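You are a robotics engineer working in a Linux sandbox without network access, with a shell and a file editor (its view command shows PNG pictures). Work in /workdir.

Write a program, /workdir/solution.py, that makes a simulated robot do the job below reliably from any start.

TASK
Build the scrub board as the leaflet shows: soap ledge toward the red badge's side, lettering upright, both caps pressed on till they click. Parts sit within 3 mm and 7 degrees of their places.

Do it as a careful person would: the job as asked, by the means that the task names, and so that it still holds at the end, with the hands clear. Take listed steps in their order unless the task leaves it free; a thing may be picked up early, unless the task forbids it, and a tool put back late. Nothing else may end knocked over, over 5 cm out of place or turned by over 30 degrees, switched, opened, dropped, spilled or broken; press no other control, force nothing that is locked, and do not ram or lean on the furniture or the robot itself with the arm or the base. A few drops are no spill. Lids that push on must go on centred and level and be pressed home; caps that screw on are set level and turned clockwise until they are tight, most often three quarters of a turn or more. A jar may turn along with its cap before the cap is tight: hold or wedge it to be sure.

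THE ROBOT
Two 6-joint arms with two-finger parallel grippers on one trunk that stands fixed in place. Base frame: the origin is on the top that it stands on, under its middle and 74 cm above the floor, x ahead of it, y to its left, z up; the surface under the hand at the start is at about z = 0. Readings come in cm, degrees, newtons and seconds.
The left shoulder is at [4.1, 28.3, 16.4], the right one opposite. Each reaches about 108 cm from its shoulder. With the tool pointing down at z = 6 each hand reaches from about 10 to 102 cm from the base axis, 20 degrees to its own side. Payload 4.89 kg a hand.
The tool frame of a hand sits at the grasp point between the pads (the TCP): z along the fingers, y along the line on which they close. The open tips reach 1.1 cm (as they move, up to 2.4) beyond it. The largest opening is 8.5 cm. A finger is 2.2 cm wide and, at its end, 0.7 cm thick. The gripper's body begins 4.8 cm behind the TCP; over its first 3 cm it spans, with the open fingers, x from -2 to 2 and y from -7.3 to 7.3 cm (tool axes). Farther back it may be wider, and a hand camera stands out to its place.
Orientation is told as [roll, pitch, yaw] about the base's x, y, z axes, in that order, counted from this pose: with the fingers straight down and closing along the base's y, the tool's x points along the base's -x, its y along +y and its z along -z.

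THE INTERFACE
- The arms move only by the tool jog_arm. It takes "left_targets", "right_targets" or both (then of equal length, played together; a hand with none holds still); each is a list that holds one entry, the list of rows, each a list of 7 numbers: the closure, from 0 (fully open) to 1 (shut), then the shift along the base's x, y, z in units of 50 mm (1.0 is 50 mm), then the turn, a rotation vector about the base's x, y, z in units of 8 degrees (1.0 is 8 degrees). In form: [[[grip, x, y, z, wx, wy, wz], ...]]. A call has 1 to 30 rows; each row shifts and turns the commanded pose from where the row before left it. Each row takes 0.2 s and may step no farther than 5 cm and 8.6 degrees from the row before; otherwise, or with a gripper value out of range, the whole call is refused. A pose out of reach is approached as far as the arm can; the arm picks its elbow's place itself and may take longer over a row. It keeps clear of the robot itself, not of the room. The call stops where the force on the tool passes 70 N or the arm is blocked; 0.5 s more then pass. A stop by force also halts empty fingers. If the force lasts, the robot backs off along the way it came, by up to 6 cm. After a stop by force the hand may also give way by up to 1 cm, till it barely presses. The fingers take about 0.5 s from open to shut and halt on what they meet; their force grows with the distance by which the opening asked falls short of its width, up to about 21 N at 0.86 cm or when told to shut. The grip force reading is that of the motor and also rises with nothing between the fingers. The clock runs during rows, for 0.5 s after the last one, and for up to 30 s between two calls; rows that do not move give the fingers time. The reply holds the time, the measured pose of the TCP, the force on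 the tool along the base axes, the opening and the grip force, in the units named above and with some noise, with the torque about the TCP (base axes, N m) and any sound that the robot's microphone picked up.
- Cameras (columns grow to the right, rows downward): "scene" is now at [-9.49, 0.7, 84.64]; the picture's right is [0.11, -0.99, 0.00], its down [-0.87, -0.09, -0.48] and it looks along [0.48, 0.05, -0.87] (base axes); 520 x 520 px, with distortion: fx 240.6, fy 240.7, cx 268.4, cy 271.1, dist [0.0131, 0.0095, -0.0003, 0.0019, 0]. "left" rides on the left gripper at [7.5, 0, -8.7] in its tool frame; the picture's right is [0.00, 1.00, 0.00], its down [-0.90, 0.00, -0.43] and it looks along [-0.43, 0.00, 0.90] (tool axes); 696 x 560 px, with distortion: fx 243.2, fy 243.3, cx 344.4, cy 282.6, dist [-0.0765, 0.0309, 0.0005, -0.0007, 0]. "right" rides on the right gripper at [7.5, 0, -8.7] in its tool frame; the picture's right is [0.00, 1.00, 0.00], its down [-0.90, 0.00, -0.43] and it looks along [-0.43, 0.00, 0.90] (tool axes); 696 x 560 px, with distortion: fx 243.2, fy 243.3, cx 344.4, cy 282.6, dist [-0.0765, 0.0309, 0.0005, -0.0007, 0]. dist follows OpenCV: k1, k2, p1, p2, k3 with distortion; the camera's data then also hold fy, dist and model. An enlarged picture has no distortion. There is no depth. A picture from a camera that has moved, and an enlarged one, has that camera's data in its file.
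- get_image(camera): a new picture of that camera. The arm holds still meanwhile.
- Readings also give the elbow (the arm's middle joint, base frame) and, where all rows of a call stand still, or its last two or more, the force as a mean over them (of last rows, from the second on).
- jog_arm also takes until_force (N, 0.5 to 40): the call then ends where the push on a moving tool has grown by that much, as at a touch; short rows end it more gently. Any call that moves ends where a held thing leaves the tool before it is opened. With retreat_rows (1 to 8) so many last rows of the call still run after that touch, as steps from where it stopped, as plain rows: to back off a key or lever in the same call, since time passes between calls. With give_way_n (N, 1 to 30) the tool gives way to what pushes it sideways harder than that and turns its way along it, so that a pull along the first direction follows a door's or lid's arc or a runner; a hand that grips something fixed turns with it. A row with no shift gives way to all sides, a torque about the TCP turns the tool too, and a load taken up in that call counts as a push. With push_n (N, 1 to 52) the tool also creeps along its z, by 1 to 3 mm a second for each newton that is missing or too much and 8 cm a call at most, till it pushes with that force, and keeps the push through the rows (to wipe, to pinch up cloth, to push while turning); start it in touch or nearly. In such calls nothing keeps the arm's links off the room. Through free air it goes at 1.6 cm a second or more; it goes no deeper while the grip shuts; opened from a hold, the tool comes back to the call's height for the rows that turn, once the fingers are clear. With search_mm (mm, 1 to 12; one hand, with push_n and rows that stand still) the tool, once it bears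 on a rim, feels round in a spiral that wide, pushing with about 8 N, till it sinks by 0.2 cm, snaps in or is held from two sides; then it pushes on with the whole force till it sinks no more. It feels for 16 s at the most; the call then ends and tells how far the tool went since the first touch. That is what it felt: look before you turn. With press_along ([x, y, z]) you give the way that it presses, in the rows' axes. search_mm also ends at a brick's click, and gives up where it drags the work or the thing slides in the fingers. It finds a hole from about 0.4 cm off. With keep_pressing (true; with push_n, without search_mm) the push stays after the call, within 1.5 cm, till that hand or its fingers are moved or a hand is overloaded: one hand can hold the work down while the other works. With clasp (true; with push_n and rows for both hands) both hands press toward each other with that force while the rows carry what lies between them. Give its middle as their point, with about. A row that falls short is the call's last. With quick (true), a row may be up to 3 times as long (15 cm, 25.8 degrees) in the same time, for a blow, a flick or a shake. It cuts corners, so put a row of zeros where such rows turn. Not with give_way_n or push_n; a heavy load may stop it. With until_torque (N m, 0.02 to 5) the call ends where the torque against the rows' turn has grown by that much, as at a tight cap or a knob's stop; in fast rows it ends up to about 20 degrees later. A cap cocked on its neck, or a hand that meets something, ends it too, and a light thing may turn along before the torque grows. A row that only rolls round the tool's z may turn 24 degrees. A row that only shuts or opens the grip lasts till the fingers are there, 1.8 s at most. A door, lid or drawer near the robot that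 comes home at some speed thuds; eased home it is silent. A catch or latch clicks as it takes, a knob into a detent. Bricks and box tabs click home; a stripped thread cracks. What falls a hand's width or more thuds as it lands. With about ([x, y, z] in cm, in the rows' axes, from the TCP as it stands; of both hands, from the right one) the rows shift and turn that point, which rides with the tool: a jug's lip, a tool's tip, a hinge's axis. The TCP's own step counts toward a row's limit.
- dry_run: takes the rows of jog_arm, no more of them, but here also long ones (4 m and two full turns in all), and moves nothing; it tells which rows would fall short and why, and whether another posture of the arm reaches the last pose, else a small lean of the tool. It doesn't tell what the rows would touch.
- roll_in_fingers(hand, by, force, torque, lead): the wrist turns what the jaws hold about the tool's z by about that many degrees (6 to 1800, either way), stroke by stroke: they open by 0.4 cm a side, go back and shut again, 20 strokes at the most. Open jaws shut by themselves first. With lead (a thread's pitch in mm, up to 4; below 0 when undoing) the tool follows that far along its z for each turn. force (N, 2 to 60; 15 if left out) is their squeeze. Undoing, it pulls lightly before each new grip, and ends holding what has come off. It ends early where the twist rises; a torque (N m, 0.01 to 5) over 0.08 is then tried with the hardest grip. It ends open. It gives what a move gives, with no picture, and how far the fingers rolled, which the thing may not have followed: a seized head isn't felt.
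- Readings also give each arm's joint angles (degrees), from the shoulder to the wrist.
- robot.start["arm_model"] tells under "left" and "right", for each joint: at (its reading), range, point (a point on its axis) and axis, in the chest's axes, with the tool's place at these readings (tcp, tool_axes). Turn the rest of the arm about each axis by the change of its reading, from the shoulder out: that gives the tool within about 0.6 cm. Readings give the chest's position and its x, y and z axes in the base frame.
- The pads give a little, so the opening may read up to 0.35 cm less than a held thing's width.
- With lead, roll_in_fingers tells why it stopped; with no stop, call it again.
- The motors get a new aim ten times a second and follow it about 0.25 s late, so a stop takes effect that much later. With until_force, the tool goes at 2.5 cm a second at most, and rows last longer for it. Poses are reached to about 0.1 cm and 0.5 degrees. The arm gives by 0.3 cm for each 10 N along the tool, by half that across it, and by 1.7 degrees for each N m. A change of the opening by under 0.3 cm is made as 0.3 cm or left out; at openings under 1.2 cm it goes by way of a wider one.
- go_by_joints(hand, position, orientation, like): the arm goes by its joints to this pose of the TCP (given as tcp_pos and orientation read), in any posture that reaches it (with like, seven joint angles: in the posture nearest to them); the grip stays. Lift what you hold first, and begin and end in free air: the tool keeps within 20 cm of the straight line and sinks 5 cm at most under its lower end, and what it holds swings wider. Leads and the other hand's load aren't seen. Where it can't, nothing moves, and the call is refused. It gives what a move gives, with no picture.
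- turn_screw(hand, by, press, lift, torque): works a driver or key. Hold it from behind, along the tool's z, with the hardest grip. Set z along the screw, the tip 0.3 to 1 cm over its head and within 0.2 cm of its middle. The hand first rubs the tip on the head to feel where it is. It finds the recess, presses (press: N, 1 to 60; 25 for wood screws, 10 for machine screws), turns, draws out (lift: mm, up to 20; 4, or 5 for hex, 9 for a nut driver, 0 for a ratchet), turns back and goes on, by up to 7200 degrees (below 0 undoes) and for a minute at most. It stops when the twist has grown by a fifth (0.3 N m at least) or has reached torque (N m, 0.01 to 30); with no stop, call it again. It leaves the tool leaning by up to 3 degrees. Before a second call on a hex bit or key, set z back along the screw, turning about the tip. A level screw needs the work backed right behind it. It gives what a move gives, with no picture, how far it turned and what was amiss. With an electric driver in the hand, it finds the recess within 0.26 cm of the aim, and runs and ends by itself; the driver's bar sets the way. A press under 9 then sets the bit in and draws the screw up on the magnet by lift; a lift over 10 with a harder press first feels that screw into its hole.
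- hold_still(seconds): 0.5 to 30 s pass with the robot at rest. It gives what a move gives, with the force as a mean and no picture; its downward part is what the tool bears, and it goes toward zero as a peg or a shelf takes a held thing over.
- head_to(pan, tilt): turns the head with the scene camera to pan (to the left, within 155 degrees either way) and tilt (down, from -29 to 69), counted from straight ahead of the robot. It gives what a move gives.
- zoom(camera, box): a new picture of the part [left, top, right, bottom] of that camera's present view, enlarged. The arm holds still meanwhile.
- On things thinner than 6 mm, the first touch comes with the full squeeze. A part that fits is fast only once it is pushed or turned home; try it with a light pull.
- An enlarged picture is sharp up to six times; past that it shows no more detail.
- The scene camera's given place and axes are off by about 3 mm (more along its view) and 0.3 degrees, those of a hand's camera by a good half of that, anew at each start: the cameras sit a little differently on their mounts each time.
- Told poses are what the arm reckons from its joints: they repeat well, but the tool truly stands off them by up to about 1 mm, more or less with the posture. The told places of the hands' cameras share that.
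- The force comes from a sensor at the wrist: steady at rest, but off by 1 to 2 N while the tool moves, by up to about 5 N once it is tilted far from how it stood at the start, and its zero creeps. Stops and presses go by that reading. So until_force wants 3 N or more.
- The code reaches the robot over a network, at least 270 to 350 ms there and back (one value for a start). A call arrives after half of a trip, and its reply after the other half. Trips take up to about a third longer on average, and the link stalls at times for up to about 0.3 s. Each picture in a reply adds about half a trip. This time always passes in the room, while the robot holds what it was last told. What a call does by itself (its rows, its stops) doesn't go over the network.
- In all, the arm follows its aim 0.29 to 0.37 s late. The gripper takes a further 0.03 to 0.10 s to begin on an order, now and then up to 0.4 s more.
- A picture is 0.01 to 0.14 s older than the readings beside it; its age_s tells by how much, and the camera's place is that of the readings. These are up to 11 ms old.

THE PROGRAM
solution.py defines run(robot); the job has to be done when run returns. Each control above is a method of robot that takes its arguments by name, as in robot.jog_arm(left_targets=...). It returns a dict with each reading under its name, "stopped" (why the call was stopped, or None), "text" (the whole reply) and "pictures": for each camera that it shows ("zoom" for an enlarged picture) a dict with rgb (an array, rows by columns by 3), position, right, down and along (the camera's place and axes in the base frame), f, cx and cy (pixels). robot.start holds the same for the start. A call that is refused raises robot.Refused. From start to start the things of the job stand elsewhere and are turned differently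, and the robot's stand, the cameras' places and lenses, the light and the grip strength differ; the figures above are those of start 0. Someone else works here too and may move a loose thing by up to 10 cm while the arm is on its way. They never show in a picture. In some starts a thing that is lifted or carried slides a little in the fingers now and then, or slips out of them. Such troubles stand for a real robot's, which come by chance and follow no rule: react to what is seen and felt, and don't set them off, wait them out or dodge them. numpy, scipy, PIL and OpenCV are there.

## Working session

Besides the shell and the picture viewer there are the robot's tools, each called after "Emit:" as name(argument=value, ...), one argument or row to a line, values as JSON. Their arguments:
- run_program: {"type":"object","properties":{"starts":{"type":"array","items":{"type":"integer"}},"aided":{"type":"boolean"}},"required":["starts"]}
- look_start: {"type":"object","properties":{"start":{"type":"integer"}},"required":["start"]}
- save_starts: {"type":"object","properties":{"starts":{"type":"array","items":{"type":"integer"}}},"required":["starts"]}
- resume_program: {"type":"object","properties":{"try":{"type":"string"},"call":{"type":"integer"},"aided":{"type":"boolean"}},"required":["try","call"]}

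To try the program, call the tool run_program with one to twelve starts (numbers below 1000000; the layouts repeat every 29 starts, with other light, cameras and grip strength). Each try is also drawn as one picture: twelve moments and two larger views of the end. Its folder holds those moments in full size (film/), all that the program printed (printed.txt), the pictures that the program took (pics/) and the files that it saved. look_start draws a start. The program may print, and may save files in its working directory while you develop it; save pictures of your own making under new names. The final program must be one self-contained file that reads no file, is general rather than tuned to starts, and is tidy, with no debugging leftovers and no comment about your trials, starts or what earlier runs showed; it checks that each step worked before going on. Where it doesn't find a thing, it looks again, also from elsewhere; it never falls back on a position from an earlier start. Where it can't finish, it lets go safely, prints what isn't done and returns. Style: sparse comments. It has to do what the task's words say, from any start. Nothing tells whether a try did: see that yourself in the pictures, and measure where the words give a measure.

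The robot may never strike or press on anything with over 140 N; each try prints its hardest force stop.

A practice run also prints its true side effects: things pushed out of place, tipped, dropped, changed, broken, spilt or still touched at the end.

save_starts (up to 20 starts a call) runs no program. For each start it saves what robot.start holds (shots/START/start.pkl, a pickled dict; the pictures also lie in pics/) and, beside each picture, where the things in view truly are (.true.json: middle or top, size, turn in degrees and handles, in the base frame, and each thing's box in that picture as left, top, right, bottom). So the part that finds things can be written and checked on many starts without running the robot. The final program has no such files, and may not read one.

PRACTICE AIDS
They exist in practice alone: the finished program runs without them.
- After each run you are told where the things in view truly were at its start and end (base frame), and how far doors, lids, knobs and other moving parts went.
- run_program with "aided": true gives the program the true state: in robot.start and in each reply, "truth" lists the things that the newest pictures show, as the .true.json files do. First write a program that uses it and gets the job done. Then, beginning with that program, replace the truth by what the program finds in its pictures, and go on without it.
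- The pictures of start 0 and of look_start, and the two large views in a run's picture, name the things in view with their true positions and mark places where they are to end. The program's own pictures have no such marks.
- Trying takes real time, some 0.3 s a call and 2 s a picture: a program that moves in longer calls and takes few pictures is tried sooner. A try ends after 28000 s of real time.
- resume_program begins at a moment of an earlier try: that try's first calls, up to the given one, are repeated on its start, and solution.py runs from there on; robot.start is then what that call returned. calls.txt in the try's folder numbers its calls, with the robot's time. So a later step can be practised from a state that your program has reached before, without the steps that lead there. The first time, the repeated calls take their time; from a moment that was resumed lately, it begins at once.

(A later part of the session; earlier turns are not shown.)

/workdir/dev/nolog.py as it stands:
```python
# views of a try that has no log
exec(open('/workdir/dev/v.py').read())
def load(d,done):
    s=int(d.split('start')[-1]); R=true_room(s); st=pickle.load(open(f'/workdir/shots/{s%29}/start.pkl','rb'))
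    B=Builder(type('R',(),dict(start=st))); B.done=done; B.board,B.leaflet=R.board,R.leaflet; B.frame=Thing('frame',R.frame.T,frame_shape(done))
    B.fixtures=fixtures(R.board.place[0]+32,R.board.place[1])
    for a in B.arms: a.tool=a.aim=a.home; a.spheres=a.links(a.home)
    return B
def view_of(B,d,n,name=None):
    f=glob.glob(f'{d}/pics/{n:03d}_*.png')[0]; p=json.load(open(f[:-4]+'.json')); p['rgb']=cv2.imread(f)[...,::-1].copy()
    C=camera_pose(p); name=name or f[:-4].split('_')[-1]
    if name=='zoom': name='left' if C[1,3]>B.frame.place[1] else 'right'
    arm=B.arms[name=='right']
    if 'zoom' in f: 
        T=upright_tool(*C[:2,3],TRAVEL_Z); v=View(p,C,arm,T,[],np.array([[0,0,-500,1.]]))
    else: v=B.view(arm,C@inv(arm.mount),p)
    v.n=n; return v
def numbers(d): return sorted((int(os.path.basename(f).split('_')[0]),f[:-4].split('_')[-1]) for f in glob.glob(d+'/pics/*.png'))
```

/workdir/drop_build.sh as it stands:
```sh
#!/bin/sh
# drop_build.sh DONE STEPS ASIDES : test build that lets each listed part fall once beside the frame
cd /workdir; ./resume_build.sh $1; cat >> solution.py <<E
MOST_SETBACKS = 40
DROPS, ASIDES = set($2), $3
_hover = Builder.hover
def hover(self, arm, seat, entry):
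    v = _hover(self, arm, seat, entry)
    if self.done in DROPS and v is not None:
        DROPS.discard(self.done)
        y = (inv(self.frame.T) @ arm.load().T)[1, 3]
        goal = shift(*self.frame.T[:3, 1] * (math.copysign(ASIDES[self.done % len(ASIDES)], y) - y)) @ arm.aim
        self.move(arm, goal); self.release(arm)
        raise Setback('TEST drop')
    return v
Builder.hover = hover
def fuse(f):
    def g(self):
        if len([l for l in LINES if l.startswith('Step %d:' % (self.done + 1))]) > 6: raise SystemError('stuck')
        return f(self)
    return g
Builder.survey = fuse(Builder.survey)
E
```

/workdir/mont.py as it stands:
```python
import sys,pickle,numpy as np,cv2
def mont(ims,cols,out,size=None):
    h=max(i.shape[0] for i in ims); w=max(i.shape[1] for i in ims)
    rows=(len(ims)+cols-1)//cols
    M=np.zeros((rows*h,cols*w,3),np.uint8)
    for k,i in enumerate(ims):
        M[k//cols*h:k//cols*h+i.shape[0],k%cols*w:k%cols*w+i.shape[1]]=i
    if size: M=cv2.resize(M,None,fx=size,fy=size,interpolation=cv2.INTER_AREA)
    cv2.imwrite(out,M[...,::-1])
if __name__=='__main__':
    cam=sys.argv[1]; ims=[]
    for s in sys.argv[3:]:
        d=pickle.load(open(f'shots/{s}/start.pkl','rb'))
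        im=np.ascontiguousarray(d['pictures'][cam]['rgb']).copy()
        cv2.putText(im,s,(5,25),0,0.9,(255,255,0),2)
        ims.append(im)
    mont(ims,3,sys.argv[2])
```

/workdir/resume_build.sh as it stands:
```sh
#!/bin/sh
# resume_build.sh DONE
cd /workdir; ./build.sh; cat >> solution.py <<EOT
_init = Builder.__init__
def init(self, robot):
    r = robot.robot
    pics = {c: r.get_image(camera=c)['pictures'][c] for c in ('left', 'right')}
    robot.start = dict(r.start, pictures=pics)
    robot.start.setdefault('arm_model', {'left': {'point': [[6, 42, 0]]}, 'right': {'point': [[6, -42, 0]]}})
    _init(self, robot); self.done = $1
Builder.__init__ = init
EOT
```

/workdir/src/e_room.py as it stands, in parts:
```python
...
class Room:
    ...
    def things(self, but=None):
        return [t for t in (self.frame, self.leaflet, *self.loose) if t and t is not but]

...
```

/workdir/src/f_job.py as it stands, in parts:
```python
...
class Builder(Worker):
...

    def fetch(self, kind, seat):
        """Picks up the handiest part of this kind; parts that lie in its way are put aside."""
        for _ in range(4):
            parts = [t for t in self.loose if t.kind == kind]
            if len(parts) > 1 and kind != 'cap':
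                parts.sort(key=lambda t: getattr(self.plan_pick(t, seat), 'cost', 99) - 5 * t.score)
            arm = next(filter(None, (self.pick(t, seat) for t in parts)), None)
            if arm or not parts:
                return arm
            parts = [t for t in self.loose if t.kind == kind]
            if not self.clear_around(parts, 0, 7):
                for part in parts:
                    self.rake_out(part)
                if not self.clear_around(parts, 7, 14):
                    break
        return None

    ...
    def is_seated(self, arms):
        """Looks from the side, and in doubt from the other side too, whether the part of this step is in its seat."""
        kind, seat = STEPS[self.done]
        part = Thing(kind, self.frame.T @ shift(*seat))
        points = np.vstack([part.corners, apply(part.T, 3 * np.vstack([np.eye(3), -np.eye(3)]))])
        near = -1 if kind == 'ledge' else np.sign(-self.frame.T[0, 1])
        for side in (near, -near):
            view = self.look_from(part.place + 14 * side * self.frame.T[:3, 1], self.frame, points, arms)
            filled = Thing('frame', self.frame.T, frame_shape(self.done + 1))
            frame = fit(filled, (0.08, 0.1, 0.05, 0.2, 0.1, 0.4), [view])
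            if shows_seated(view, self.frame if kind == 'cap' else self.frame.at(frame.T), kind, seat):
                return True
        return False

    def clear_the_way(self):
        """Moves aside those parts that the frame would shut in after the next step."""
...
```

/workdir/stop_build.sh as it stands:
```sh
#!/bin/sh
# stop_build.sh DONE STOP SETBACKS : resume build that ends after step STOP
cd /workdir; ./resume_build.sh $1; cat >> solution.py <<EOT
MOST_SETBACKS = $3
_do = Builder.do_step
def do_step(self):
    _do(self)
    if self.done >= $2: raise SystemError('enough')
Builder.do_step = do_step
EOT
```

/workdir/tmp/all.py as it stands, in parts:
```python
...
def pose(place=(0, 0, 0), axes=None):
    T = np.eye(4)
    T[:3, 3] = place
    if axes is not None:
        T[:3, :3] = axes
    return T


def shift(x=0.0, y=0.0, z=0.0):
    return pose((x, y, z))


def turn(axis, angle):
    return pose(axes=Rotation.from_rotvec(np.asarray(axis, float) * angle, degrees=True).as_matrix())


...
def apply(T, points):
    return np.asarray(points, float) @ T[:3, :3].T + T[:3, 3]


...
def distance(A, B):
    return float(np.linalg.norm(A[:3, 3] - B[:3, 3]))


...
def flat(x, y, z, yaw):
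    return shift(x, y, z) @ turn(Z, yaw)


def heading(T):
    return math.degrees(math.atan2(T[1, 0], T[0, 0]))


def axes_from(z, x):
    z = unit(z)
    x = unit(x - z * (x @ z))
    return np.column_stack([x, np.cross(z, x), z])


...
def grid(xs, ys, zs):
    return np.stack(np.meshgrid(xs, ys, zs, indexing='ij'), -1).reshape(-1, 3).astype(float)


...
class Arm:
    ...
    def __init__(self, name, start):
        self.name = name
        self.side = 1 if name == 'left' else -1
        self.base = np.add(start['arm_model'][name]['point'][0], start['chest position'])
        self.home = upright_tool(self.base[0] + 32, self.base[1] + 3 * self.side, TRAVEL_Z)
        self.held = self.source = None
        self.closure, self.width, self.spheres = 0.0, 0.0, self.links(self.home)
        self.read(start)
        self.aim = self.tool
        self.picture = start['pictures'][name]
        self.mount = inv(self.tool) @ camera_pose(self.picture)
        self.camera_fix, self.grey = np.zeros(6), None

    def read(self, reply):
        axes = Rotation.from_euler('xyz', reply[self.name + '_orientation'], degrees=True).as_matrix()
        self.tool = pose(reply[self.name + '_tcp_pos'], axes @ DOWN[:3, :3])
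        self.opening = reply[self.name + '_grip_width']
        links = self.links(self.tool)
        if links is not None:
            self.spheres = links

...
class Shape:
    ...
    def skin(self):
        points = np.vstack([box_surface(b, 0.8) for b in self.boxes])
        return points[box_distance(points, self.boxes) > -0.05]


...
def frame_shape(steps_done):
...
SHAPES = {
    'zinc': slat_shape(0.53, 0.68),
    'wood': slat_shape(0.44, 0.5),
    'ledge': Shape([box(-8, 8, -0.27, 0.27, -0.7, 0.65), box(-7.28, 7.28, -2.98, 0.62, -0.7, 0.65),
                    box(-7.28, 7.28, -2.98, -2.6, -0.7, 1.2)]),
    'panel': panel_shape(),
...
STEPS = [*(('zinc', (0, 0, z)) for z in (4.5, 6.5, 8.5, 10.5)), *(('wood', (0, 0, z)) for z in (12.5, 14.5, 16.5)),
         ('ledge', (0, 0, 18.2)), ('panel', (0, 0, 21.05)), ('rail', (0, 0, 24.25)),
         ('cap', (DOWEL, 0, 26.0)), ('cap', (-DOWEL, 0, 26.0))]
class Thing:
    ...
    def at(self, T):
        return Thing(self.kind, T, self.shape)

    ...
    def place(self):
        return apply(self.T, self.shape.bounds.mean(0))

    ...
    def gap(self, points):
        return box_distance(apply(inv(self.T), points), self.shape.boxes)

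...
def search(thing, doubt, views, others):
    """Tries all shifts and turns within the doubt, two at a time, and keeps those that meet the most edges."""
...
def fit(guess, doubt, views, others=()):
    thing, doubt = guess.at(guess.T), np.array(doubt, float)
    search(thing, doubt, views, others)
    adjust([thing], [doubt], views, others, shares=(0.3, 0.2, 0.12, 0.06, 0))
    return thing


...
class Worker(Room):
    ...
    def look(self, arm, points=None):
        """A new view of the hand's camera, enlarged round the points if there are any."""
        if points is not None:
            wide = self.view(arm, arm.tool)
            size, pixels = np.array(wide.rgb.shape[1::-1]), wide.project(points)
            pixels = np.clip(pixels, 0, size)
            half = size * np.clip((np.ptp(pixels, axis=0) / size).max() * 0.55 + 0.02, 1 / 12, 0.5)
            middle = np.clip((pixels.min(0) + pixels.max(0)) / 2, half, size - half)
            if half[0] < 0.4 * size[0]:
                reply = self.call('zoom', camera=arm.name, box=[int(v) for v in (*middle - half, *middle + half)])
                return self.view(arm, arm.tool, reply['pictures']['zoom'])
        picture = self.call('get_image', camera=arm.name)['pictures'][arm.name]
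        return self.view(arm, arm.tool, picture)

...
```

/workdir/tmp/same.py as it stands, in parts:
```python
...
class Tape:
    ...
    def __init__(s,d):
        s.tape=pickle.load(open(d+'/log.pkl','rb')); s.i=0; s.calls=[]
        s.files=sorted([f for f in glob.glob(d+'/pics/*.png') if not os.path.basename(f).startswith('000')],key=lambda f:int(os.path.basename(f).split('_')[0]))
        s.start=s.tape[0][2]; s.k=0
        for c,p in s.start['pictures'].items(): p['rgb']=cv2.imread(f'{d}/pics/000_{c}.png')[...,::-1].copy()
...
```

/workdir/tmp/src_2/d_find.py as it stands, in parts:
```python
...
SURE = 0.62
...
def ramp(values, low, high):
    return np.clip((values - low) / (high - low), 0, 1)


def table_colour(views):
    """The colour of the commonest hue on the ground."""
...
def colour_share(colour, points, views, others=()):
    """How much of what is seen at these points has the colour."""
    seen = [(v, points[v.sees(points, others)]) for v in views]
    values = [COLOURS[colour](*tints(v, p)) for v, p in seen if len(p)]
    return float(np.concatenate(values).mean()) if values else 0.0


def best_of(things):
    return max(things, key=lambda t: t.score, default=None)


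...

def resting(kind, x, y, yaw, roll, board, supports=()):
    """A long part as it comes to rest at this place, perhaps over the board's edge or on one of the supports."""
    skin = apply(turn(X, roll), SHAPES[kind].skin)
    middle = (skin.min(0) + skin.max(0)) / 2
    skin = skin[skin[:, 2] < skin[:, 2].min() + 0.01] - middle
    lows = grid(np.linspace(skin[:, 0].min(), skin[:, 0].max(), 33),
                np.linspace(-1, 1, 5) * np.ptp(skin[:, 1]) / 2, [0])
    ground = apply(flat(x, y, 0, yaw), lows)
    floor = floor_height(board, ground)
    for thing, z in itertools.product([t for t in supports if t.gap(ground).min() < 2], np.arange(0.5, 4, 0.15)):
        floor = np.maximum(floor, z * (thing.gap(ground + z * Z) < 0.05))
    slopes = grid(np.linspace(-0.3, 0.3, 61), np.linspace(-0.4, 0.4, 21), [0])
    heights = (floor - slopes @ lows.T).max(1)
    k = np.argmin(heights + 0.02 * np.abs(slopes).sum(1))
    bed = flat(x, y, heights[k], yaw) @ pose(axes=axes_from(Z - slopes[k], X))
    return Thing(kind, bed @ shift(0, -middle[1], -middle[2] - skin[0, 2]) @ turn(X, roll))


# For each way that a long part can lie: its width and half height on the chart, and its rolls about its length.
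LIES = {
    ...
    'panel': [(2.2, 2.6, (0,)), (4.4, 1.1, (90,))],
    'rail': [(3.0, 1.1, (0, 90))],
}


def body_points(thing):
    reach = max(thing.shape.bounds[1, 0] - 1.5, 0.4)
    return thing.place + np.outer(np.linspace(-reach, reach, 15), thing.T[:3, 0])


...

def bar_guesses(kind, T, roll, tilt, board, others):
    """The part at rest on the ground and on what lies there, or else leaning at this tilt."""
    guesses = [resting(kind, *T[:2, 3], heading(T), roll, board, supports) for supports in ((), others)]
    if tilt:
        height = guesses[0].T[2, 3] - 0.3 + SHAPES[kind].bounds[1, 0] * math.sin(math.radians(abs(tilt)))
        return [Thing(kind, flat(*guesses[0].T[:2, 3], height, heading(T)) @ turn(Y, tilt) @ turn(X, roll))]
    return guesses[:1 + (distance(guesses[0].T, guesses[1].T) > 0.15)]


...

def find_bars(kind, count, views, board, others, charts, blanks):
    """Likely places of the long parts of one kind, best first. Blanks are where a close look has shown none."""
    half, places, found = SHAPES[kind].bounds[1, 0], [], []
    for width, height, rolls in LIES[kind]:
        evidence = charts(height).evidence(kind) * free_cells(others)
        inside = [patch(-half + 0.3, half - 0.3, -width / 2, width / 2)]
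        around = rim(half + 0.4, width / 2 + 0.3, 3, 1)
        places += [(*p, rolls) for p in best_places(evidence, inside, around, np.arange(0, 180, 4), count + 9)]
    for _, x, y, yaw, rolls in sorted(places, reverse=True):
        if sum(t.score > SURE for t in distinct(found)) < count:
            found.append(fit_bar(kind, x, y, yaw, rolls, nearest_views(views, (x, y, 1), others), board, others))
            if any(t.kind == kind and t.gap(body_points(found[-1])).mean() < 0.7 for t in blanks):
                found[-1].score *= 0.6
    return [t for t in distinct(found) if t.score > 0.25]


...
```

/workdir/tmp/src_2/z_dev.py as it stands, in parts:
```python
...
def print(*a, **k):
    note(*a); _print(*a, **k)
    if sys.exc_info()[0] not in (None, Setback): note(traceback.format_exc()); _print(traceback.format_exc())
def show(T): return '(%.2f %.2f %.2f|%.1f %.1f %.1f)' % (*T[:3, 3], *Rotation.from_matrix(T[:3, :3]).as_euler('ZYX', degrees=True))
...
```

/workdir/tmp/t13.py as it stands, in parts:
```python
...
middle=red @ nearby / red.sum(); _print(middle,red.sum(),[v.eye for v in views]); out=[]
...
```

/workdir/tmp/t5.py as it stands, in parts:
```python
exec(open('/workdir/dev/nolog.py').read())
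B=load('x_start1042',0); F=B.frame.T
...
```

Emit:
resume_program(
  try="036_start1042",
  call=291,
)

```text
start 1042: the program ran to its end; ended at 1147 s after 129 calls; force stops 0; side effects: none; picture: runs/038_start1042/film.png
truly, at the start (base frame, cm): scrub board frame middle [37.1, 3.0, 14.0], turned -90.0 degrees; zinc slat middle [16.9, 31.5, 1.0], turned -125.0 degrees; zinc slat middle [31.9, -19.2, 1.9], turned -90.0 degrees; zinc slat middle [37.1, 25.2, 1.9], turned -90.0 degrees; zinc slat middle [26.3, -19.2, 1.9], turned -90.0 degrees; wooden slat middle [30.5, 32.2, 1.9], turned 74.0 degrees; wooden slat middle [37.5, -19.2, 1.9], turned -90.0 degrees; wooden slat middle [41.2, 29.9, 1.9], turned 95.0 degrees; soap ledge middle [45.4, -19.2, 1.9], turned -90.0 degrees; head panel middle [46.6, 5.7, 3.1], turned -93.0 degrees; crown rail middle [16.1, -6.9, 1.2], turned -50.0 degrees; dowel cap middle [31.5, 6.0, 2.0], turned -90.0 degrees; dowel cap middle [31.5, 0.0, 2.0], turned -90.0 degrees; scrubber parts board middle [37.1, 3.0, 0.9], turned -90.0 degrees; scrub board leaflet middle [64.4, -30.0, 13.3], turned -90.0 degrees
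truly, at the end (base frame, cm): scrub board frame middle [37.1, 3.0, 14.0], turned -90.0 degrees; zinc slat middle [37.1, 3.0, 9.5], turned -90.0 degrees; zinc slat middle [37.1, 3.0, 7.5], turned -90.0 degrees; zinc slat middle [37.1, 2.9, 11.5], turned 90.0 degrees; zinc slat middle [37.1, 3.0, 5.5], turned -90.0 degrees; wooden slat middle [30.5, 32.2, 1.9], turned 74.0 degrees; wooden slat middle [59.1, 7.0, 1.0], turned 135.0 degrees; wooden slat middle [41.2, 29.9, 1.9], turned 95.0 degrees; soap ledge middle [45.4, -19.2, 1.9], turned -90.0 degrees; head panel middle [35.0, -38.0, 2.2], turned -180.0 degrees; crown rail middle [16.1, -6.9, 1.2], turned -50.0 degrees; dowel cap middle [20.0, 16.0, 1.1], turned -165.0 degrees; dowel cap middle [32.0, -22.9, 2.0], turned -180.0 degrees; folded orange t-shirt middle [35.1, 64.0, 3.1], turned -89.0 degrees; scrubber parts board middle [37.1, 3.0, 0.9], turned -90.0 degrees; folded orange t-shirt middle [36.1, 64.4, 1.0], turned -91.0 degrees
Step 4: the zinc had to be raked out.
Traceback (most recent call last):
  File "solution.py", line 1999, in run
    try: _run(Recorder(robot))
         ~~~~^^^^^^^^^^^^^^^^^
  File "solution.py", line 1911, in run
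    builder.build()
    ~~~~~~~~~~~~~^^
  File "solution.py", line 1898, in build
    self.do_step()
    ~~~~~~~~~~~~^^
  File "solution.py", line 2019, in do_step
    if self.done >= 4: raise SystemError('enough')
                       ^^^^^^^^^^^^^^^^^^^^^^^^^^^
SystemError: enough

Traceback (most recent call last):
  File "solution.py", line 1999, in run
    try: _run(Recorder(robot))
         ~~~~^^^^^^^^^^^^^^^^^
  File "solution.py", line 1911, in run
    builder.build()
    ~~~~~~~~~~~~~^^
  File "solution.py", line 1898, in build
    self.do_step()
    ~~~~~~~~~~~~^^
  File "solution.py", line 2019, in do_step
    if self.done >= 4: raise SystemError('enough')
                       ^^^^^^^^^^^^^^^^^^^^^^^^^^^
SystemError: enough

cpu 84 MB 566
```

```bash
cd /workdir && sed -i "s/if self.done >= \$2: raise SystemError('enough')/if self.done >= \$2: self.setbacks = 999/" stop_build.sh && grep -v "^      " runs/038_start1042/log.txt | grep -E "zinc|#4[0-9]" | cut -c1-200 | head -8; awk '{printf "%s%s ", ($3=="s"?substr($4,1,1):"?"), (NR%20==0?"["$1"]":"")}' runs/036_start1041/calls.txt | tr -d ' ' | cut -c310-420; ./stop_build.sh 7 8 4
```

```text
  #39 inspect [zinc 0.82 (39.87 3.11 3.22|90.8 -0.0 -0.0)] -> [zinc 0.76 (39.93 3.11 3.35|90.8 -0.1 -0.4), [view15, view16]] 
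  #39 plan_rake [zinc 0.76 (39.93 3.11 3.35|90.8 -0.1 -0.4)] -> [[left, G[(0.01 -0.80 3.33|0.0 0.1 -137.6) w0.0 c4.2], 1.30, 7.55, (9.00 0.12 0.00|0.0 0.0 0.0)], 0] 
  #42 t=935 stopped in row 8 (left hand): force | [] | z 6.39 F [-0.4, 0.7, 1.4]
Step 4: the zinc had to be raked out.
  #94 inspect [zinc 0.67 (43.58 3.77 1.93|75.2 -0.0 -0.3)] -> [zinc 0.60 (44.08 3.71 2.23|75.4 3.9 91.0), [view37, view38]] 
  #99 take [left, zinc 0.60 (44.08 3.71 2.23|75.4 3.9 91.0), G[(4.67 2.26 0.00|-42.0 0.0 90.0) w2.0 c6.0], 4.00, [view37, view38]] -> None open 1.99 last 0.80
  #101 hold [view40] zinc 0.72 (-2.03 -0.00 4.87|0.4 41.0 -89.8) F 0.76 (37.07 2.99 1.01|-90.0 -0.0 0.0)
  #103 hold [view41] zinc 0.59 (-2.17 -0.05 4.74|1.1 39.4 -89.4) F 0.76 (37.07 2.99 1.01|-90.0 -0.0 0.0)
zjzjgjj[260]jjgjgjjgzjgzjjjjjzjz[280]jzjgjjjjgjjjgjgjgjgj[300]gjgjgjgjjgjgjgjgjgjg[320]jgjgjjzjzjjzjzjgjjjj[340
2006 solution.py
```

Emit:
resume_program(
  try="036_start1041",
  call=292,
)

```text
start 1041: the program ran to its end; ended at 906 s after 72 calls; force stops 0; side effects: none; picture: runs/039_start1041/film.png
truly, at the start (base frame, cm): scrub board frame middle [37.1, 3.0, 14.0], turned -90.0 degrees; zinc slat middle [26.1, 26.6, 1.9], turned 98.0 degrees; zinc slat middle [31.9, -19.2, 1.9], turned -90.0 degrees; zinc slat middle [37.1, 25.2, 1.9], turned -90.0 degrees; zinc slat middle [26.3, -19.2, 1.9], turned -90.0 degrees; wooden slat middle [31.7, 25.2, 1.9], turned -90.0 degrees; wooden slat middle [37.5, -19.2, 1.9], turned -90.0 degrees; wooden slat middle [42.7, 29.8, 1.9], turned -105.0 degrees; soap ledge middle [45.4, -19.2, 1.9], turned -90.0 degrees; head panel middle [54.3, 28.4, 0.6], turned -96.0 degrees; crown rail middle [26.1, 3.0, 1.6], turned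 -90.0 degrees; dowel cap middle [31.5, 6.0, 2.0], turned -90.0 degrees; dowel cap middle [49.7, -8.5, 2.0], turned -167.0 degrees; scrubber parts board middle [37.1, 3.0, 0.9], turned -90.0 degrees; scrub board leaflet middle [63.7, -27.5, 13.3], turned -89.0 degrees
truly, at the end (base frame, cm): scrub board frame middle [37.1, 3.0, 14.0], turned -90.0 degrees; zinc slat middle [37.1, 3.0, 11.5], turned 90.0 degrees; zinc slat middle [37.1, 3.0, 7.5], turned -90.0 degrees; zinc slat middle [37.1, 3.0, 5.5], turned 90.0 degrees; zinc slat middle [37.1, 3.1, 9.5], turned -90.0 degrees; wooden slat middle [37.1, 3.0, 13.5], turned -90.0 degrees; wooden slat middle [37.1, 3.0, 15.5], turned 90.0 degrees; soap ledge middle [35.9, 3.0, 19.4], turned -90.0 degrees; head panel middle [54.3, 28.4, 0.6], turned -96.0 degrees; crown rail middle [26.1, 3.0, 1.6], turned -90.0 degrees; dowel cap middle [31.5, 6.0, 2.0], turned -90.0 degrees; dowel cap middle [49.7, -8.5, 2.0], turned -167.0 degrees; folded orange t-shirt middle [35.1, 64.0, 3.1], turned -89.0 degrees; folded orange t-shirt middle [36.1, 64.4, 1.0], turned -91.0 degrees; scrub board leaflet middle [63.7, -27.5, 13.3], turned -89.0 degrees; black peg middle [60.7, 59.0, 0.8], turned -82.0 degrees
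Not done: panel, rail, cap, cap
cpu 32 MB 415
```

```bash
cd /workdir && grep -v "^      " runs/039_start1041/log.txt | grep -E "take|hand_over|set_down|seated|Step" | cut -c1-220
```

```text
  #43 take [right, ledge 0.69 (44.04 -11.58 4.00|-109.4 -0.1 91.0), G[(3.00 1.02 -0.02|-0.0 -0.0 90.0) w1.4 c0.0], 3.35, [view15, view16]] -> None open 1.40 last 0.69
  #52 take [left, ledge 0.00 (22.18 0.17 13.95|179.4 0.4 45.6), G[(-2.30 -1.18 2.04|-0.0 0.0 180.0) w3.6 c0.0], 5.60, [view19]] -> None open 3.64 last 0.77
  #55 hand_over [right, [0, 0, 18.20]] -> left 
  #70 seated? ledge view26 ledge 0.61 (37.16 3.00 19.12|-90.1 -0.1 -1.0) -> True
```

```bash
cd /workdir && sed -i 's/^MOST_SETBACKS = 40/MOST_SETBACKS = 8/' drop_build.sh && sed -i '/^def fuse/,/^Builder.survey/d' drop_build.sh && ./drop_build.sh 0 "range(12)" "(4,3,5,3.5,2.5)" && tail -14 solution.py
```

```text
2006 solution.py
Builder.__init__ = init
MOST_SETBACKS = 8
DROPS, ASIDES = set(range(12)), (4,3,5,3.5,2.5)
_hover = Builder.hover
def hover(self, arm, seat, entry):
    v = _hover(self, arm, seat, entry)
    if self.done in DROPS and v is not None:
        DROPS.discard(self.done)
        y = (inv(self.frame.T) @ arm.load().T)[1, 3]
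        goal = shift(*self.frame.T[:3, 1] * (math.copysign(ASIDES[self.done % len(ASIDES)], y) - y)) @ arm.aim
        self.move(arm, goal); self.release(arm)
        raise Setback('TEST drop')
    return v
Builder.hover = hover
```

Emit:
resume_program(
  try="036_start1043",
  call=1,
)

```text
start 1043: the program ran to its end; ended at 1861 s after 671 calls; force stops 0; side effects: none; picture: runs/040_start1043/film.png
truly, at the start (base frame, cm): scrub board frame middle [37.1, 3.0, 14.0], turned -90.0 degrees; zinc slat middle [25.8, 30.4, 1.9], turned 66.0 degrees; zinc slat middle [31.9, -19.2, 1.9], turned -90.0 degrees; zinc slat middle [37.1, 25.2, 1.9], turned -90.0 degrees; zinc slat middle [26.3, -19.2, 1.9], turned -90.0 degrees; wooden slat middle [31.7, 25.2, 1.9], turned -90.0 degrees; wooden slat middle [37.5, -19.2, 1.9], turned -90.0 degrees; wooden slat middle [42.7, 27.5, 1.9], turned -96.0 degrees; soap ledge middle [45.4, -19.2, 1.9], turned -90.0 degrees; head panel middle [48.1, 25.2, 3.1], turned -90.0 degrees; crown rail middle [18.2, -4.9, 0.7], turned -83.0 degrees; dowel cap middle [27.3, 3.8, 2.0], turned -92.0 degrees; dowel cap middle [47.9, 3.5, 2.0], turned 3.0 degrees; filter board middle [60.0, -2.0, 68.5], turned -90.0 degrees; scrubber parts board middle [37.1, 3.0, 0.9], turned -90.0 degrees; scrub board leaflet middle [64.0, -27.7, 13.3], turned -90.0 degrees
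truly, at the end (base frame, cm): scrub board frame middle [37.1, 3.0, 14.0], turned -90.0 degrees; zinc slat middle [37.1, 3.0, 7.5], turned 90.0 degrees; zinc slat middle [34.0, 3.1, 4.4], turned -91.0 degrees; zinc slat middle [37.1, 3.0, 5.5], turned -90.0 degrees; zinc slat middle [33.9, 3.2, 2.8], turned -83.0 degrees; wooden slat middle [59.0, 24.9, 1.0], turned 90.0 degrees; wooden slat middle [35.0, -37.9, 1.0], turned -180.0 degrees; wooden slat middle [42.7, 27.5, 1.9], turned -96.0 degrees; soap ledge middle [45.4, -19.2, 1.9], turned -90.0 degrees; head panel middle [48.1, 25.2, 3.1], turned -90.0 degrees; crown rail middle [18.2, -4.9, 0.7], turned -83.0 degrees; dowel cap middle [20.1, 19.0, 1.1], turned -137.0 degrees; dowel cap middle [47.9, 3.5, 2.0], turned 3.0 degrees; folded orange t-shirt middle [35.1, 64.0, 3.1], turned -89.0 degrees; folded orange t-shirt middle [36.1, 64.4, 1.0], turned -91.0 degrees; scrub board leaflet middle [64.0, -27.7, 13.3], turned -90.0 degrees
Step 1: TEST drop.
Step 2: TEST drop.
Step 3: no zinc can be picked up.
Step 3: no zinc can be picked up.
Step 3: the zinc is not where it was.
Step 3: the zinc is not where it was.
Step 3: no zinc can be picked up.
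Step 3: no zinc can be picked up.
Step 3: the zinc is not where it was.
Step 3: no zinc can be picked up.
Not done: zinc, zinc, wood, wood, wood, ledge, panel, rail, cap, cap
cpu 554 MB 578
```

```bash
cd /workdir && grep -E "zinc|^Step" runs/040_start1043/log.txt | grep -v -E "hold|seated|take|lower" | sed -E 's/ +/ /g; s/\[view[0-9, view]*\]//; s/-0\.0/0/g' | cut -c1-150 | awk 'NR>10' | head -48; python3 - <<'E'
import cv2,glob,os
from mont import mont
fs=sorted(glob.glob('/workdir/runs/040_start1043/pics/*zoom.png'),key=lambda f:int(os.path.basename(f).split('_')[0]))[-8:]
mont([cv2.resize(cv2.imread(f)[...,::-1],(400,322)) for f in fs],4,'/workdir/tmp/a.png',0.8)
E
```

```text
 #96 inspect [zinc 0.70 (33.43 3.19 2.13|97.2 -0.2 0.0)] -> [zinc 0.67 (34.29 3.29 2.01|97.2 -1.5 -1.6), ] 
 #96 put_aside [zinc 0.70 (33.43 3.19 2.13|97.2 -0.2 0.0)] -> None 
 #100 inspect [zinc 0.74 (37.08 25.18 1.82|90.0 0.0 0.4)] -> [zinc 0.71 (37.14 25.21 1.83|90.0 0.0 -0.1), ] 
 #127 inspect [zinc 0.69 (31.93 -19.27 1.79|90.0 0 0)] -> [zinc 0.72 (31.97 -19.24 1.85|90.0 0 -0.5), ] 
Step 2: TEST drop.
 #181 inspect [zinc 0.55 (33.39 3.20 2.07|97.3 0.0 0)] -> [None, ] 
 #186 inspect [zinc 0.36 (7.50 59.76 1.01|179.6 0.0 0.0)] -> [None, ] 
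 #190 inspect [zinc 0.30 (50.96 24.89 1.06|89.2 0.5 111.9)] -> [None, ] 
 zinc 0.70 (25.78 30.37 1.87|66.3 0 0.1)
 #194 inspect [zinc 0.70 (25.78 30.37 1.87|66.3 0 0.1)] -> [zinc 0.70 (25.82 30.37 1.92|66.3 0 -0.2), ] 
 #210 inspect [zinc 0.00 (20.03 25.03 0.95|90.3 -0.1 -0.2)] -> [zinc 0.71 (20.03 24.95 0.98|90.2 0.0 0), ] 
 #226 inspect [zinc 0.00 (19.97 24.99 1.69|90.0 0.2 0.2)] -> [zinc 0.71 (19.98 24.95 0.92|89.9 0 0), ] 
 #242 inspect [zinc 0.00 (19.95 24.97 2.32|90.0 0 -0.1)] -> [zinc 0.72 (20.00 25.09 0.99|90.3 -0.1 0), ] 
Step 3: no zinc can be picked up.
 #307 inspect [zinc 0.40 (54.26 -40.87 0.97|89.3 0.2 0.0)] -> [None, ] 
 #312 inspect [zinc 0.32 (33.99 3.20 2.43|94.5 -5.0 90.1)] -> [None, ] 
 #316 inspect [zinc 0.30 (12.35 46.14 0.70|105.8 -0.4 90.0)] -> [None, ] 
 #320 inspect [zinc 0.28 (1.21 35.98 1.00|153.8 0.0 0.2)] -> [None, ] 
Step 3: no zinc can be picked up.
 #362 inspect [zinc 0.33 (34.01 3.25 2.38|94.9 -4.7 90.0)] -> [zinc 0.47 (34.73 3.49 2.46|90.6 -6.3 3.5), ] 
 zinc 0.47 (34.73 3.49 2.46|90.6 -6.3 3.5)
 #366 inspect [zinc 0.47 (34.73 3.49 2.46|90.6 -6.3 3.5)] -> [None, ] 
Step 3: the zinc is not where it was.
 #413 inspect [zinc 0.36 (73.12 -57.57 0.99|90.9 0.0 -0.1)] -> [None, ] 
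 #418 inspect [zinc 0.34 (33.91 3.22 2.42|96.7 -4.7 90.1)] -> [zinc 0.47 (34.36 3.24 3.35|92.4 -13.7 2.3), ] 
 zinc 0.47 (34.36 3.24 3.35|92.4 -13.7 2.3)
 #422 inspect [zinc 0.47 (34.36 3.24 3.35|92.4 -13.7 2.3)] -> [zinc 0.50 (34.88 2.63 1.99|89.0 -1.8 -6.2), ] 
 #444 inspect [zinc 0.50 (34.88 2.63 1.99|89.0 -1.8 -6.2)] -> [None, ] 
Step 3: the zinc is not where it was.
 #486 inspect [zinc 0.32 (34.36 3.34 2.03|99.8 -0.1 0.1)] -> [None, ] 
Step 3: no zinc can be picked up.
 #534 inspect [zinc 0.34 (33.91 3.19 2.43|96.8 -4.9 90.0)] -> [None, ] 
Step 3: no zinc can be picked up.
 #576 inspect [zinc 0.33 (34.33 3.35 2.03|99.2 -0.1 0.2)] -> [zinc 0.47 (34.17 3.28 1.96|96.4 -0.1 0.6), ] 
 zinc 0.47 (34.17 3.28 1.96|96.4 -0.1 0.6)
 #580 inspect [zinc 0.47 (34.17 3.28 1.96|96.4 -0.1 0.6)] -> [zinc 0.48 (34.47 3.38 3.21|92.9 -12.9 2.5), ] 
 #601 inspect [zinc 0.48 (34.47 3.38 3.21|92.9 -12.9 2.5)] -> [zinc 0.51 (35.05 3.75 1.63|88.9 -1.5 -3.0), ] 
 #601 plan_rake [zinc 0.51 (35.05 3.75 1.63|88.9 -1.5 -3.0)] -> [None, 0] 
 #623 inspect [zinc 0.51 (35.05 3.75 1.63|88.9 -1.5 -3.0)] -> [None, ] 
Step 3: the zinc is not where it was.
 #665 inspect [zinc 0.38 (50.26 24.80 2.78|90.4 -1.1 13.0)] -> [None, ] 
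 #669 inspect [zinc 0.34 (33.86 3.21 2.40|96.2 -4.7 90.0)] -> [None, ] 
Step 3: no zinc can be picked up.
Not done: zinc, zinc, wood, wood, wood, ledge, panel, rail, cap, cap
```

View /workdir/tmp/a.png

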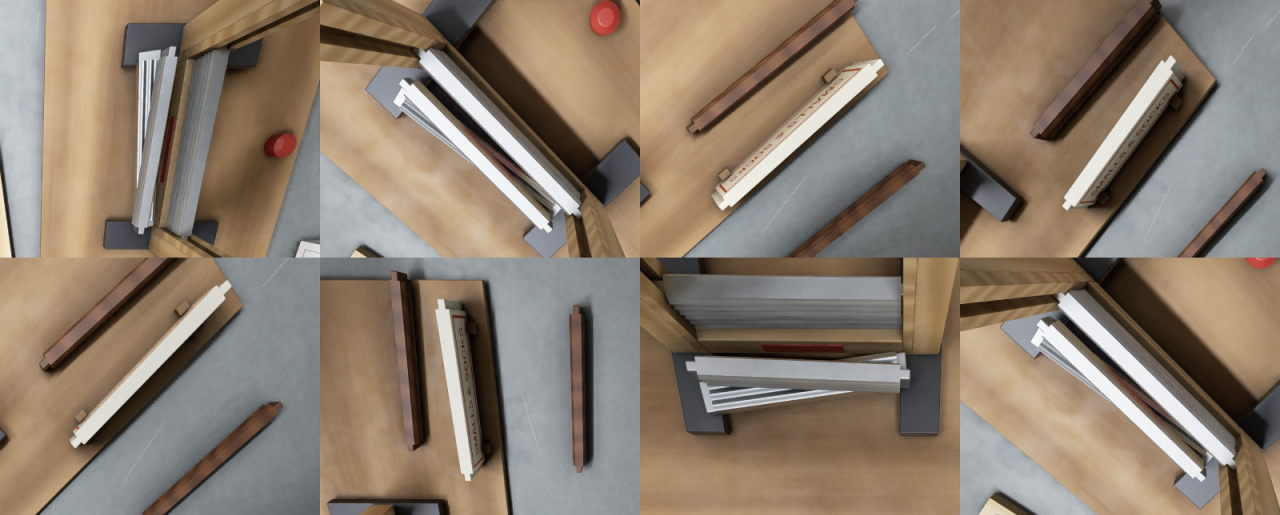

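```bash
cd /workdir && grep -m1 study_frame runs/040_start1043/log.txt | sed -E 's/.*None//'; grep -E "#(96|100|181|418|580|601) inspect" runs/040_start1043/log.txt | grep -o "#[0-9]*\|view[0-9]*" | tr '\n' ' '; python3 - <<'E'
p='/workdir/src/d_find.py'; s=open(p).read()
def rep(old,new):
    global s
    assert s.count(old)==1,(s.count(old),old); s=s.replace(old,new)
a=s.index('def resting('); b=s.index('# For each way that a long part can lie')
print(s[a:b])
E
cat > dev/logviews.py <<'E'
# views of a dev try, by the log's numbers
exec(open('/workdir/dev/nolog.py').read())
import re
def logged(d,done,resumed=True):
    B=load(d,done); L=pickle.load(open(d+'/log.pkl','rb')); txt=open(d+'/log.txt').read()
    m=re.search(r'study_frame.*None frame \S+ \((.*?)\)\[\[(.*?)\], \[(.*?)\]\]',txt)
    p=list(map(float,m[1].replace('|',' ').split())); B.frame.T=pose(p[:3],Rotation.from_euler('ZYX',p[3:],degrees=True).as_matrix())
    for a,g in zip(B.arms,(m[2],m[3])): a.camera_fix=np.array(g.split(),float)
    looks=[e for e in L[1:] if e[0] in('get_image','zoom')]
    files=sorted(glob.glob(d+'/pics/*.png'),key=lambda f:int(os.path.basename(f).split('_')[0]))[-len(looks):]
    def view(n):
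        name,k,r=looks[n]; arm=B.arms[k['camera']=='right']
        i=next(i for i,e in enumerate(L) if e is looks[n])
        for e in L[max(i-40,0):i+1]:
            for a in B.arms:
                if a.name+'_tcp_pos' in e[2]: a.read(e[2])
        p=dict(r['pictures']['zoom' if name=='zoom' else arm.name],rgb=cv2.imread(files[n])[...,::-1].copy())
        return B.view(arm,arm.tool,p)
    for a,ns in zip(B.arms,(range(4),range(4,8))): a.grey=table_colour([view(n) for n in ns])
    return B,view
E
```

```text
 frame 0.00 (37.11 2.96 0.95|-90.0 -0.0 -0.0)[[-0.13 -0.04  0.02 -0.03 -0.11 -0.05], [-0.    0.05  0.39  0.02 -0.09 -0.08]]
#96 view40 view41 #100 view42 view43 #181 view75 view76 #418 view173 view174 #580 view246 view247 #601 view252 view253 def resting(kind, x, y, yaw, roll, board, supports=()):
    """A long part as it comes to rest at this place, perhaps over the board's edge or on one of the supports."""
    skin = apply(turn(X, roll), SHAPES[kind].skin)
    middle = (skin.min(0) + skin.max(0)) / 2
    skin = skin[skin[:, 2] < skin[:, 2].min() + 0.01] - middle
    lows = grid(np.linspace(skin[:, 0].min(), skin[:, 0].max(), 33),
                np.linspace(-1, 1, 5) * np.ptp(skin[:, 1]) / 2, [0])
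    ground = apply(flat(x, y, 0, yaw), lows)
    floor = floor_height(board, ground)
    for thing, z in itertools.product([t for t in supports if t.gap(ground).min() < 2], np.arange(0.5, 4, 0.15)):
        floor = np.maximum(floor, z * (thing.gap(ground + z * Z) < 0.05))
    slopes = grid(np.linspace(-0.3, 0.3, 61), np.linspace(-0.4, 0.4, 21), [0])
    heights = (floor - slopes @ lows.T).max(1)
    k = np.argmin(heights + 0.02 * np.abs(slopes).sum(1))
    bed = flat(x, y, heights[k], yaw) @ pose(axes=axes_from(Z - slopes[k], X))
    return Thing(kind, bed @ shift(0, -middle[1], -middle[2] - skin[0, 2]) @ turn(X, roll))
```

```bash
cd /workdir && cat > tmp/t6.py <<'E'
exec(open('/workdir/dev/logviews.py').read())
B,view=logged('/workdir/runs/040_start1043',0)
for done,ns,g in ((0,(40,41),(33.43,3.19,97.2)),(1,(75,76),(33.39,3.2,97.3)),(2,(173,174),(33.9,3.2,96.7)),(2,(246,247),(34.17,3.28,96.4)),(2,(252,253),(34.47,3.38,92.9))):
    B.frame=Thing('frame',B.frame.T,frame_shape(done)); vs=[view(n) for n in ns]; t=time.time()
    s=fit_bar('zinc',*g,(0,90),vs,B.board,B.things(),True); print(ns,round(s.score,2),show(s.T),round(time.time()-t,1))
E
python3 tmp/t6.py; python3 - <<'E'
p='/workdir/src/d_find.py'; s=open(p).read()
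def rep(old,new):
    global s
    assert s.count(old)==1,(s.count(old),old); s=s.replace(old,new)
a=s.index('    skin = apply(turn(X, roll), SHAPES[kind].skin)'); b=s.index('    ground = apply(flat(x, y, 0, yaw), lows)')
s=s[:a]+'''    body = turn(X, roll) @ shift(*-SHAPES[kind].bounds.mean(0))
    lows = np.vstack([grid(np.linspace(*b[:, 0], 33), np.linspace(*b[:, 1], 4), [b[:, 2].min()])
                      for b in apply(body, SHAPES[kind].solid)])
'''+s[b:]
rep("ground = apply(flat(x, y, 0, yaw), lows)","ground = apply(flat(x, y, 0, yaw), lows * (1, 1, 0))")
rep("heights = (floor - slopes @ lows.T).max(1)","heights = (floor - lows[:, 2] - slopes @ lows.T).max(1)")
rep("""    bed = flat(x, y, heights[k], yaw) @ pose(axes=axes_from(Z - slopes[k], X))
    return Thing(kind, bed @ shift(0, -middle[1], -middle[2] - skin[0, 2]) @ turn(X, roll))
""","""    return Thing(kind, flat(x, y, heights[k], yaw) @ pose(axes=axes_from(Z - slopes[k], X)) @ body)
""")
a=s.index('def bar_guesses('); b=s.index('def find_bars(')
s=s[:a]+'''def bar_guesses(kind, T, roll, board, others, tilt=0, lift=0):
    """The part at rest on the ground and on what lies there, or else tilted or lifted by something unknown."""
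    low, high = (resting(kind, *T[:2, 3], heading(T), roll, board, supports) for supports in ((), others))
    if tilt:
        height = low.T[2, 3] - 0.3 + SHAPES[kind].bounds[1, 0] * math.sin(math.radians(abs(tilt)))
        return [low.at(flat(*low.T[:2, 3], height, heading(T)) @ turn(Y, tilt) @ turn(X, roll))]
    return [t.at(shift(z=lift) @ t.T) for t in (low, high)[:1 + (distance(low.T, high.T) > 0.15)]]


def fit_bar(kind, x, y, yaw, rolls, views, board, others, thorough=False):
    """The best fit of a long part near this place. Fits at rest count for more, those that cut the frame for less."""
    def note(thing, penalty):
        depth = max((-t.gap(apply(thing.T, thing.shape.skin)).min() for t in others if t.kind == 'frame'), default=0)
        thing.score -= penalty + 0.15 * ramp(depth, 0.3, 0.5)
        tries.append(thing)

    tries, flips = [], (0, 180) if kind == 'ledge' else (0,)
    for (tilt, lift), aside in itertools.product(PROPS, (0, -0.8, 0.8)) if thorough else [((0, 0), 0)]:
        if tries and best_of(tries).score > (SURE - 0.04 if tilt or lift else 0.72):
            break
        for roll, flip in itertools.product(rolls, flips):
            spot = flat(x, y, 0, yaw + flip) @ shift(y=aside)
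            for guess in bar_guesses(kind, spot, roll, board, others, tilt, lift):
                free = fit(guess, (0.7, 0.35, 0.35, 4, 1, 2), views, others)
                free = fit(free, (0.25, 0.15, 0.2, 5, 1, 0.7), views, others)
                note(free, 0.06 if tilt or lift else 0.04)
                for still in bar_guesses(kind, flat(*free.place, heading(free.T)), roll, board, others):
                    note(fit(still, (0.2, 0.15, 0.08, 0.3, 0.2, 0.5), views, others), 0)
    thing = best_of(tries)
    thing.score *= ramp(colour_share(kind, body_points(thing), views, others), 0.1, 0.5)
    return thing


'''+s[b:]
rep("""    'rail': [(3.0, 1.1, (0, 90))],
}
""","""    'rail': [(3.0, 1.1, (0, 90))],
}
PROPS = ((0, 0), (-6, 0), (6, 0), (-12, 0), (12, 0), (0, 1.3), (0, 2.4))  # tilt, lift
""")
open(p,'w').write(s)
E
python3 tmp/t6.py; sed -n 1,30p dev/bench.py | cut -c1-200
```

```text
(40, 41) 0.63 (34.19 3.28 1.99) ypr [97.3 -1.7  4.4] 1.3
(75, 76) 0.43 (34.02 3.23 2.48) ypr [98.1 -4.7 90.1] 4.0
(173, 174) 0.46 (34.35 3.22 3.38) ypr [ 92.6 -14.6   2.1] 3.9
(246, 247) 0.48 (34.47 3.38 3.22) ypr [ 92.9 -12.8   2.4] 3.9
(252, 253) 0.52 (35.11 3.75 1.66) ypr [88.9 -1.3 -7.1] 4.0
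(40, 41) 0.62 (33.82 3.20 2.52) ypr [97.1 -1.  89.7] 1.3
(75, 76) 0.41 (33.89 3.17 2.91) ypr [97.2 -1.6 90.2] 7.1
(173, 174) 0.44 (33.95 3.23 2.84) ypr [96.7 -0.6 90. ] 7.2
(246, 247) 0.48 (34.47 3.38 3.22) ypr [ 92.9 -12.8   2.4] 7.0
(252, 253) 0.59 (34.00 3.14 4.47) ypr [88.9 -1.5 -0.4] 5.0
exec(open('/workdir/dev/r.py').read())
def dataset(d):
    s=int(d.split('start')[-1]); ex=[]
    if os.path.exists(d+'/survey.pkl'):
        B=Builder(type('R',(),dict(start=pickle.load(open(f'/workdir/shots/{s%29}/start.pkl','rb')))))
        V=[]
        for o in pickle.load(open(d+'/survey.pkl','rb')):
            a=B.arms[o['hand']=='right']; b=B.other(a); a.tool=o['tool']; b.tool=o['other']; b.spheres=b.links(b.tool); V.append(B.view(a,a.tool,o['pic'])); ex+=o['truth'] or []
        for a in B.arms: a.grey=table_colour([v for v in V if v.arm is a])
    else:
        R,V=all_views(d,8); B=Builder(type('R',(),dict(start=pickle.load(open(f'/workdir/shots/{s%29}/start.pkl','rb'))))); 
    f=f'/workdir/tmp/truth{s%29}.json'
    return s,B,V,truth_of(s,ex+(json.load(open(f)) if os.path.exists(f) else []))
def one(d):
    s,B,V,tr=dataset(d); t0=time.time()
    B.board=find_board(V); B.frame=find_frame(frame_shape(0),V,B.board); B.leaflet=find_leaflet(V,B.board)
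    if B.leaflet.score<0.5: B.leaflet=None
    sure,doubted=[],[]
    def fake(part):
        t=min((t for t in tr if t['kind']==part.kind),key=lambda t:np.linalg.norm(part.place-t['centre']),default=None)
        ok=t is not None and np.linalg.norm(part.place-t['centre'])<1.5
        doubted.append('%s%.2f%s'%(part.kind,part.score,'+' if ok else '-(%d,%d)'%tuple(part.place[:2])))
        B.loose=[o for o in B.loose if o is not part]+([part] if ok else [])
        if not ok: B.blanks.append(part)
        return (part if ok else None),[]
    B.inspect=fake
    B.blanks=[]; B.locate_parts(V)
    out=[]
    for t in tr:
        if t['kind'] in LIES or t['kind']=='cap':
```

```bash
cd /workdir && sed -n 30,50p dev/bench.py | cut -c1-220; python3 - <<'E'
p='/workdir/src/f_job.py'; s=open(p).read()
def rep(old,new):
    global s
    assert s.count(old)==1,(s.count(old),old); s=s.replace(old,new)
rep('''    def fetch(self, kind, seat):
        """Picks up the handiest part of this kind; parts that lie in its way are put aside."""
        for _ in range(4):
            parts = [t for t in self.loose if t.kind == kind]
''','''    def fetch(self, kind, seat, reach=math.inf):
        """Picks up the handiest part of this kind within reach of the frame; parts in its way are put aside."""
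        def choices():
            return [t for t in self.loose if t.kind == kind and self.frame.gap(apply(t.T, t.shape.skin)).min() < reach]

        for _ in range(4):
            parts = choices()
''')
rep("""            parts = [t for t in self.loose if t.kind == kind]
            if not self.clear_around""","""            parts = choices()
            if not self.clear_around""")
rep("""        kind, seat = STEPS[self.done]
        self.clear_the_way()
        arm, self.heard = self.fetch(kind, seat), ''
""","""        \"\"\"Builds in the next part. One that lies against the frame goes first, before it gets shut in.\"\"\"
        kind, seat = STEPS[self.done]
        self.clear_the_way()
        arm, self.heard = self.fetch(kind, seat, 0.6) or self.fetch(kind, seat), ''
""")
open(p,'w').write(s)
E
ls -d runs/*/survey.pkl | wc -l; ls -d runs/*/survey.pkl | sed 's/_start.*//' | uniq -c
```

```text
        if t['kind'] in LIES or t['kind']=='cap':
            e=min([np.linalg.norm(p.place-t['centre']) for p in B.loose if p.kind==t['kind']],default=99)
            if e>(0.9 if t['kind']=='cap' else 0.4): out.append('MISS %s(%d,%d) %.1f'%(t['kind'],*t['centre'][:2],e))
    for p in B.loose:
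        if min([np.linalg.norm(p.place-t['centre']) for t in tr if t['kind']==p.kind],default=99)>1.5: out.append('EXTRA %s%.2f(%d,%d)'%(p.kind,p.score,*p.place[:2]))
    return '%d(%d) b%.2f f%.2f l%.2f n%d %s %s %ds'%(s,s%29,B.board.score,B.frame.score,B.leaflet.score if B.leaflet else 0,len(B.loose),' '.join(out),' '.join(doubted),time.time()-t0)
if __name__=='__main__':
    import multiprocessing as mp
    ds=[d for a in sys.argv[1:] for d in sorted(glob.glob('/workdir/runs/'+a))]
    with mp.Pool(2) as p:
        for r in p.imap(one,ds): _print(r)
12
     12 runs/009
```

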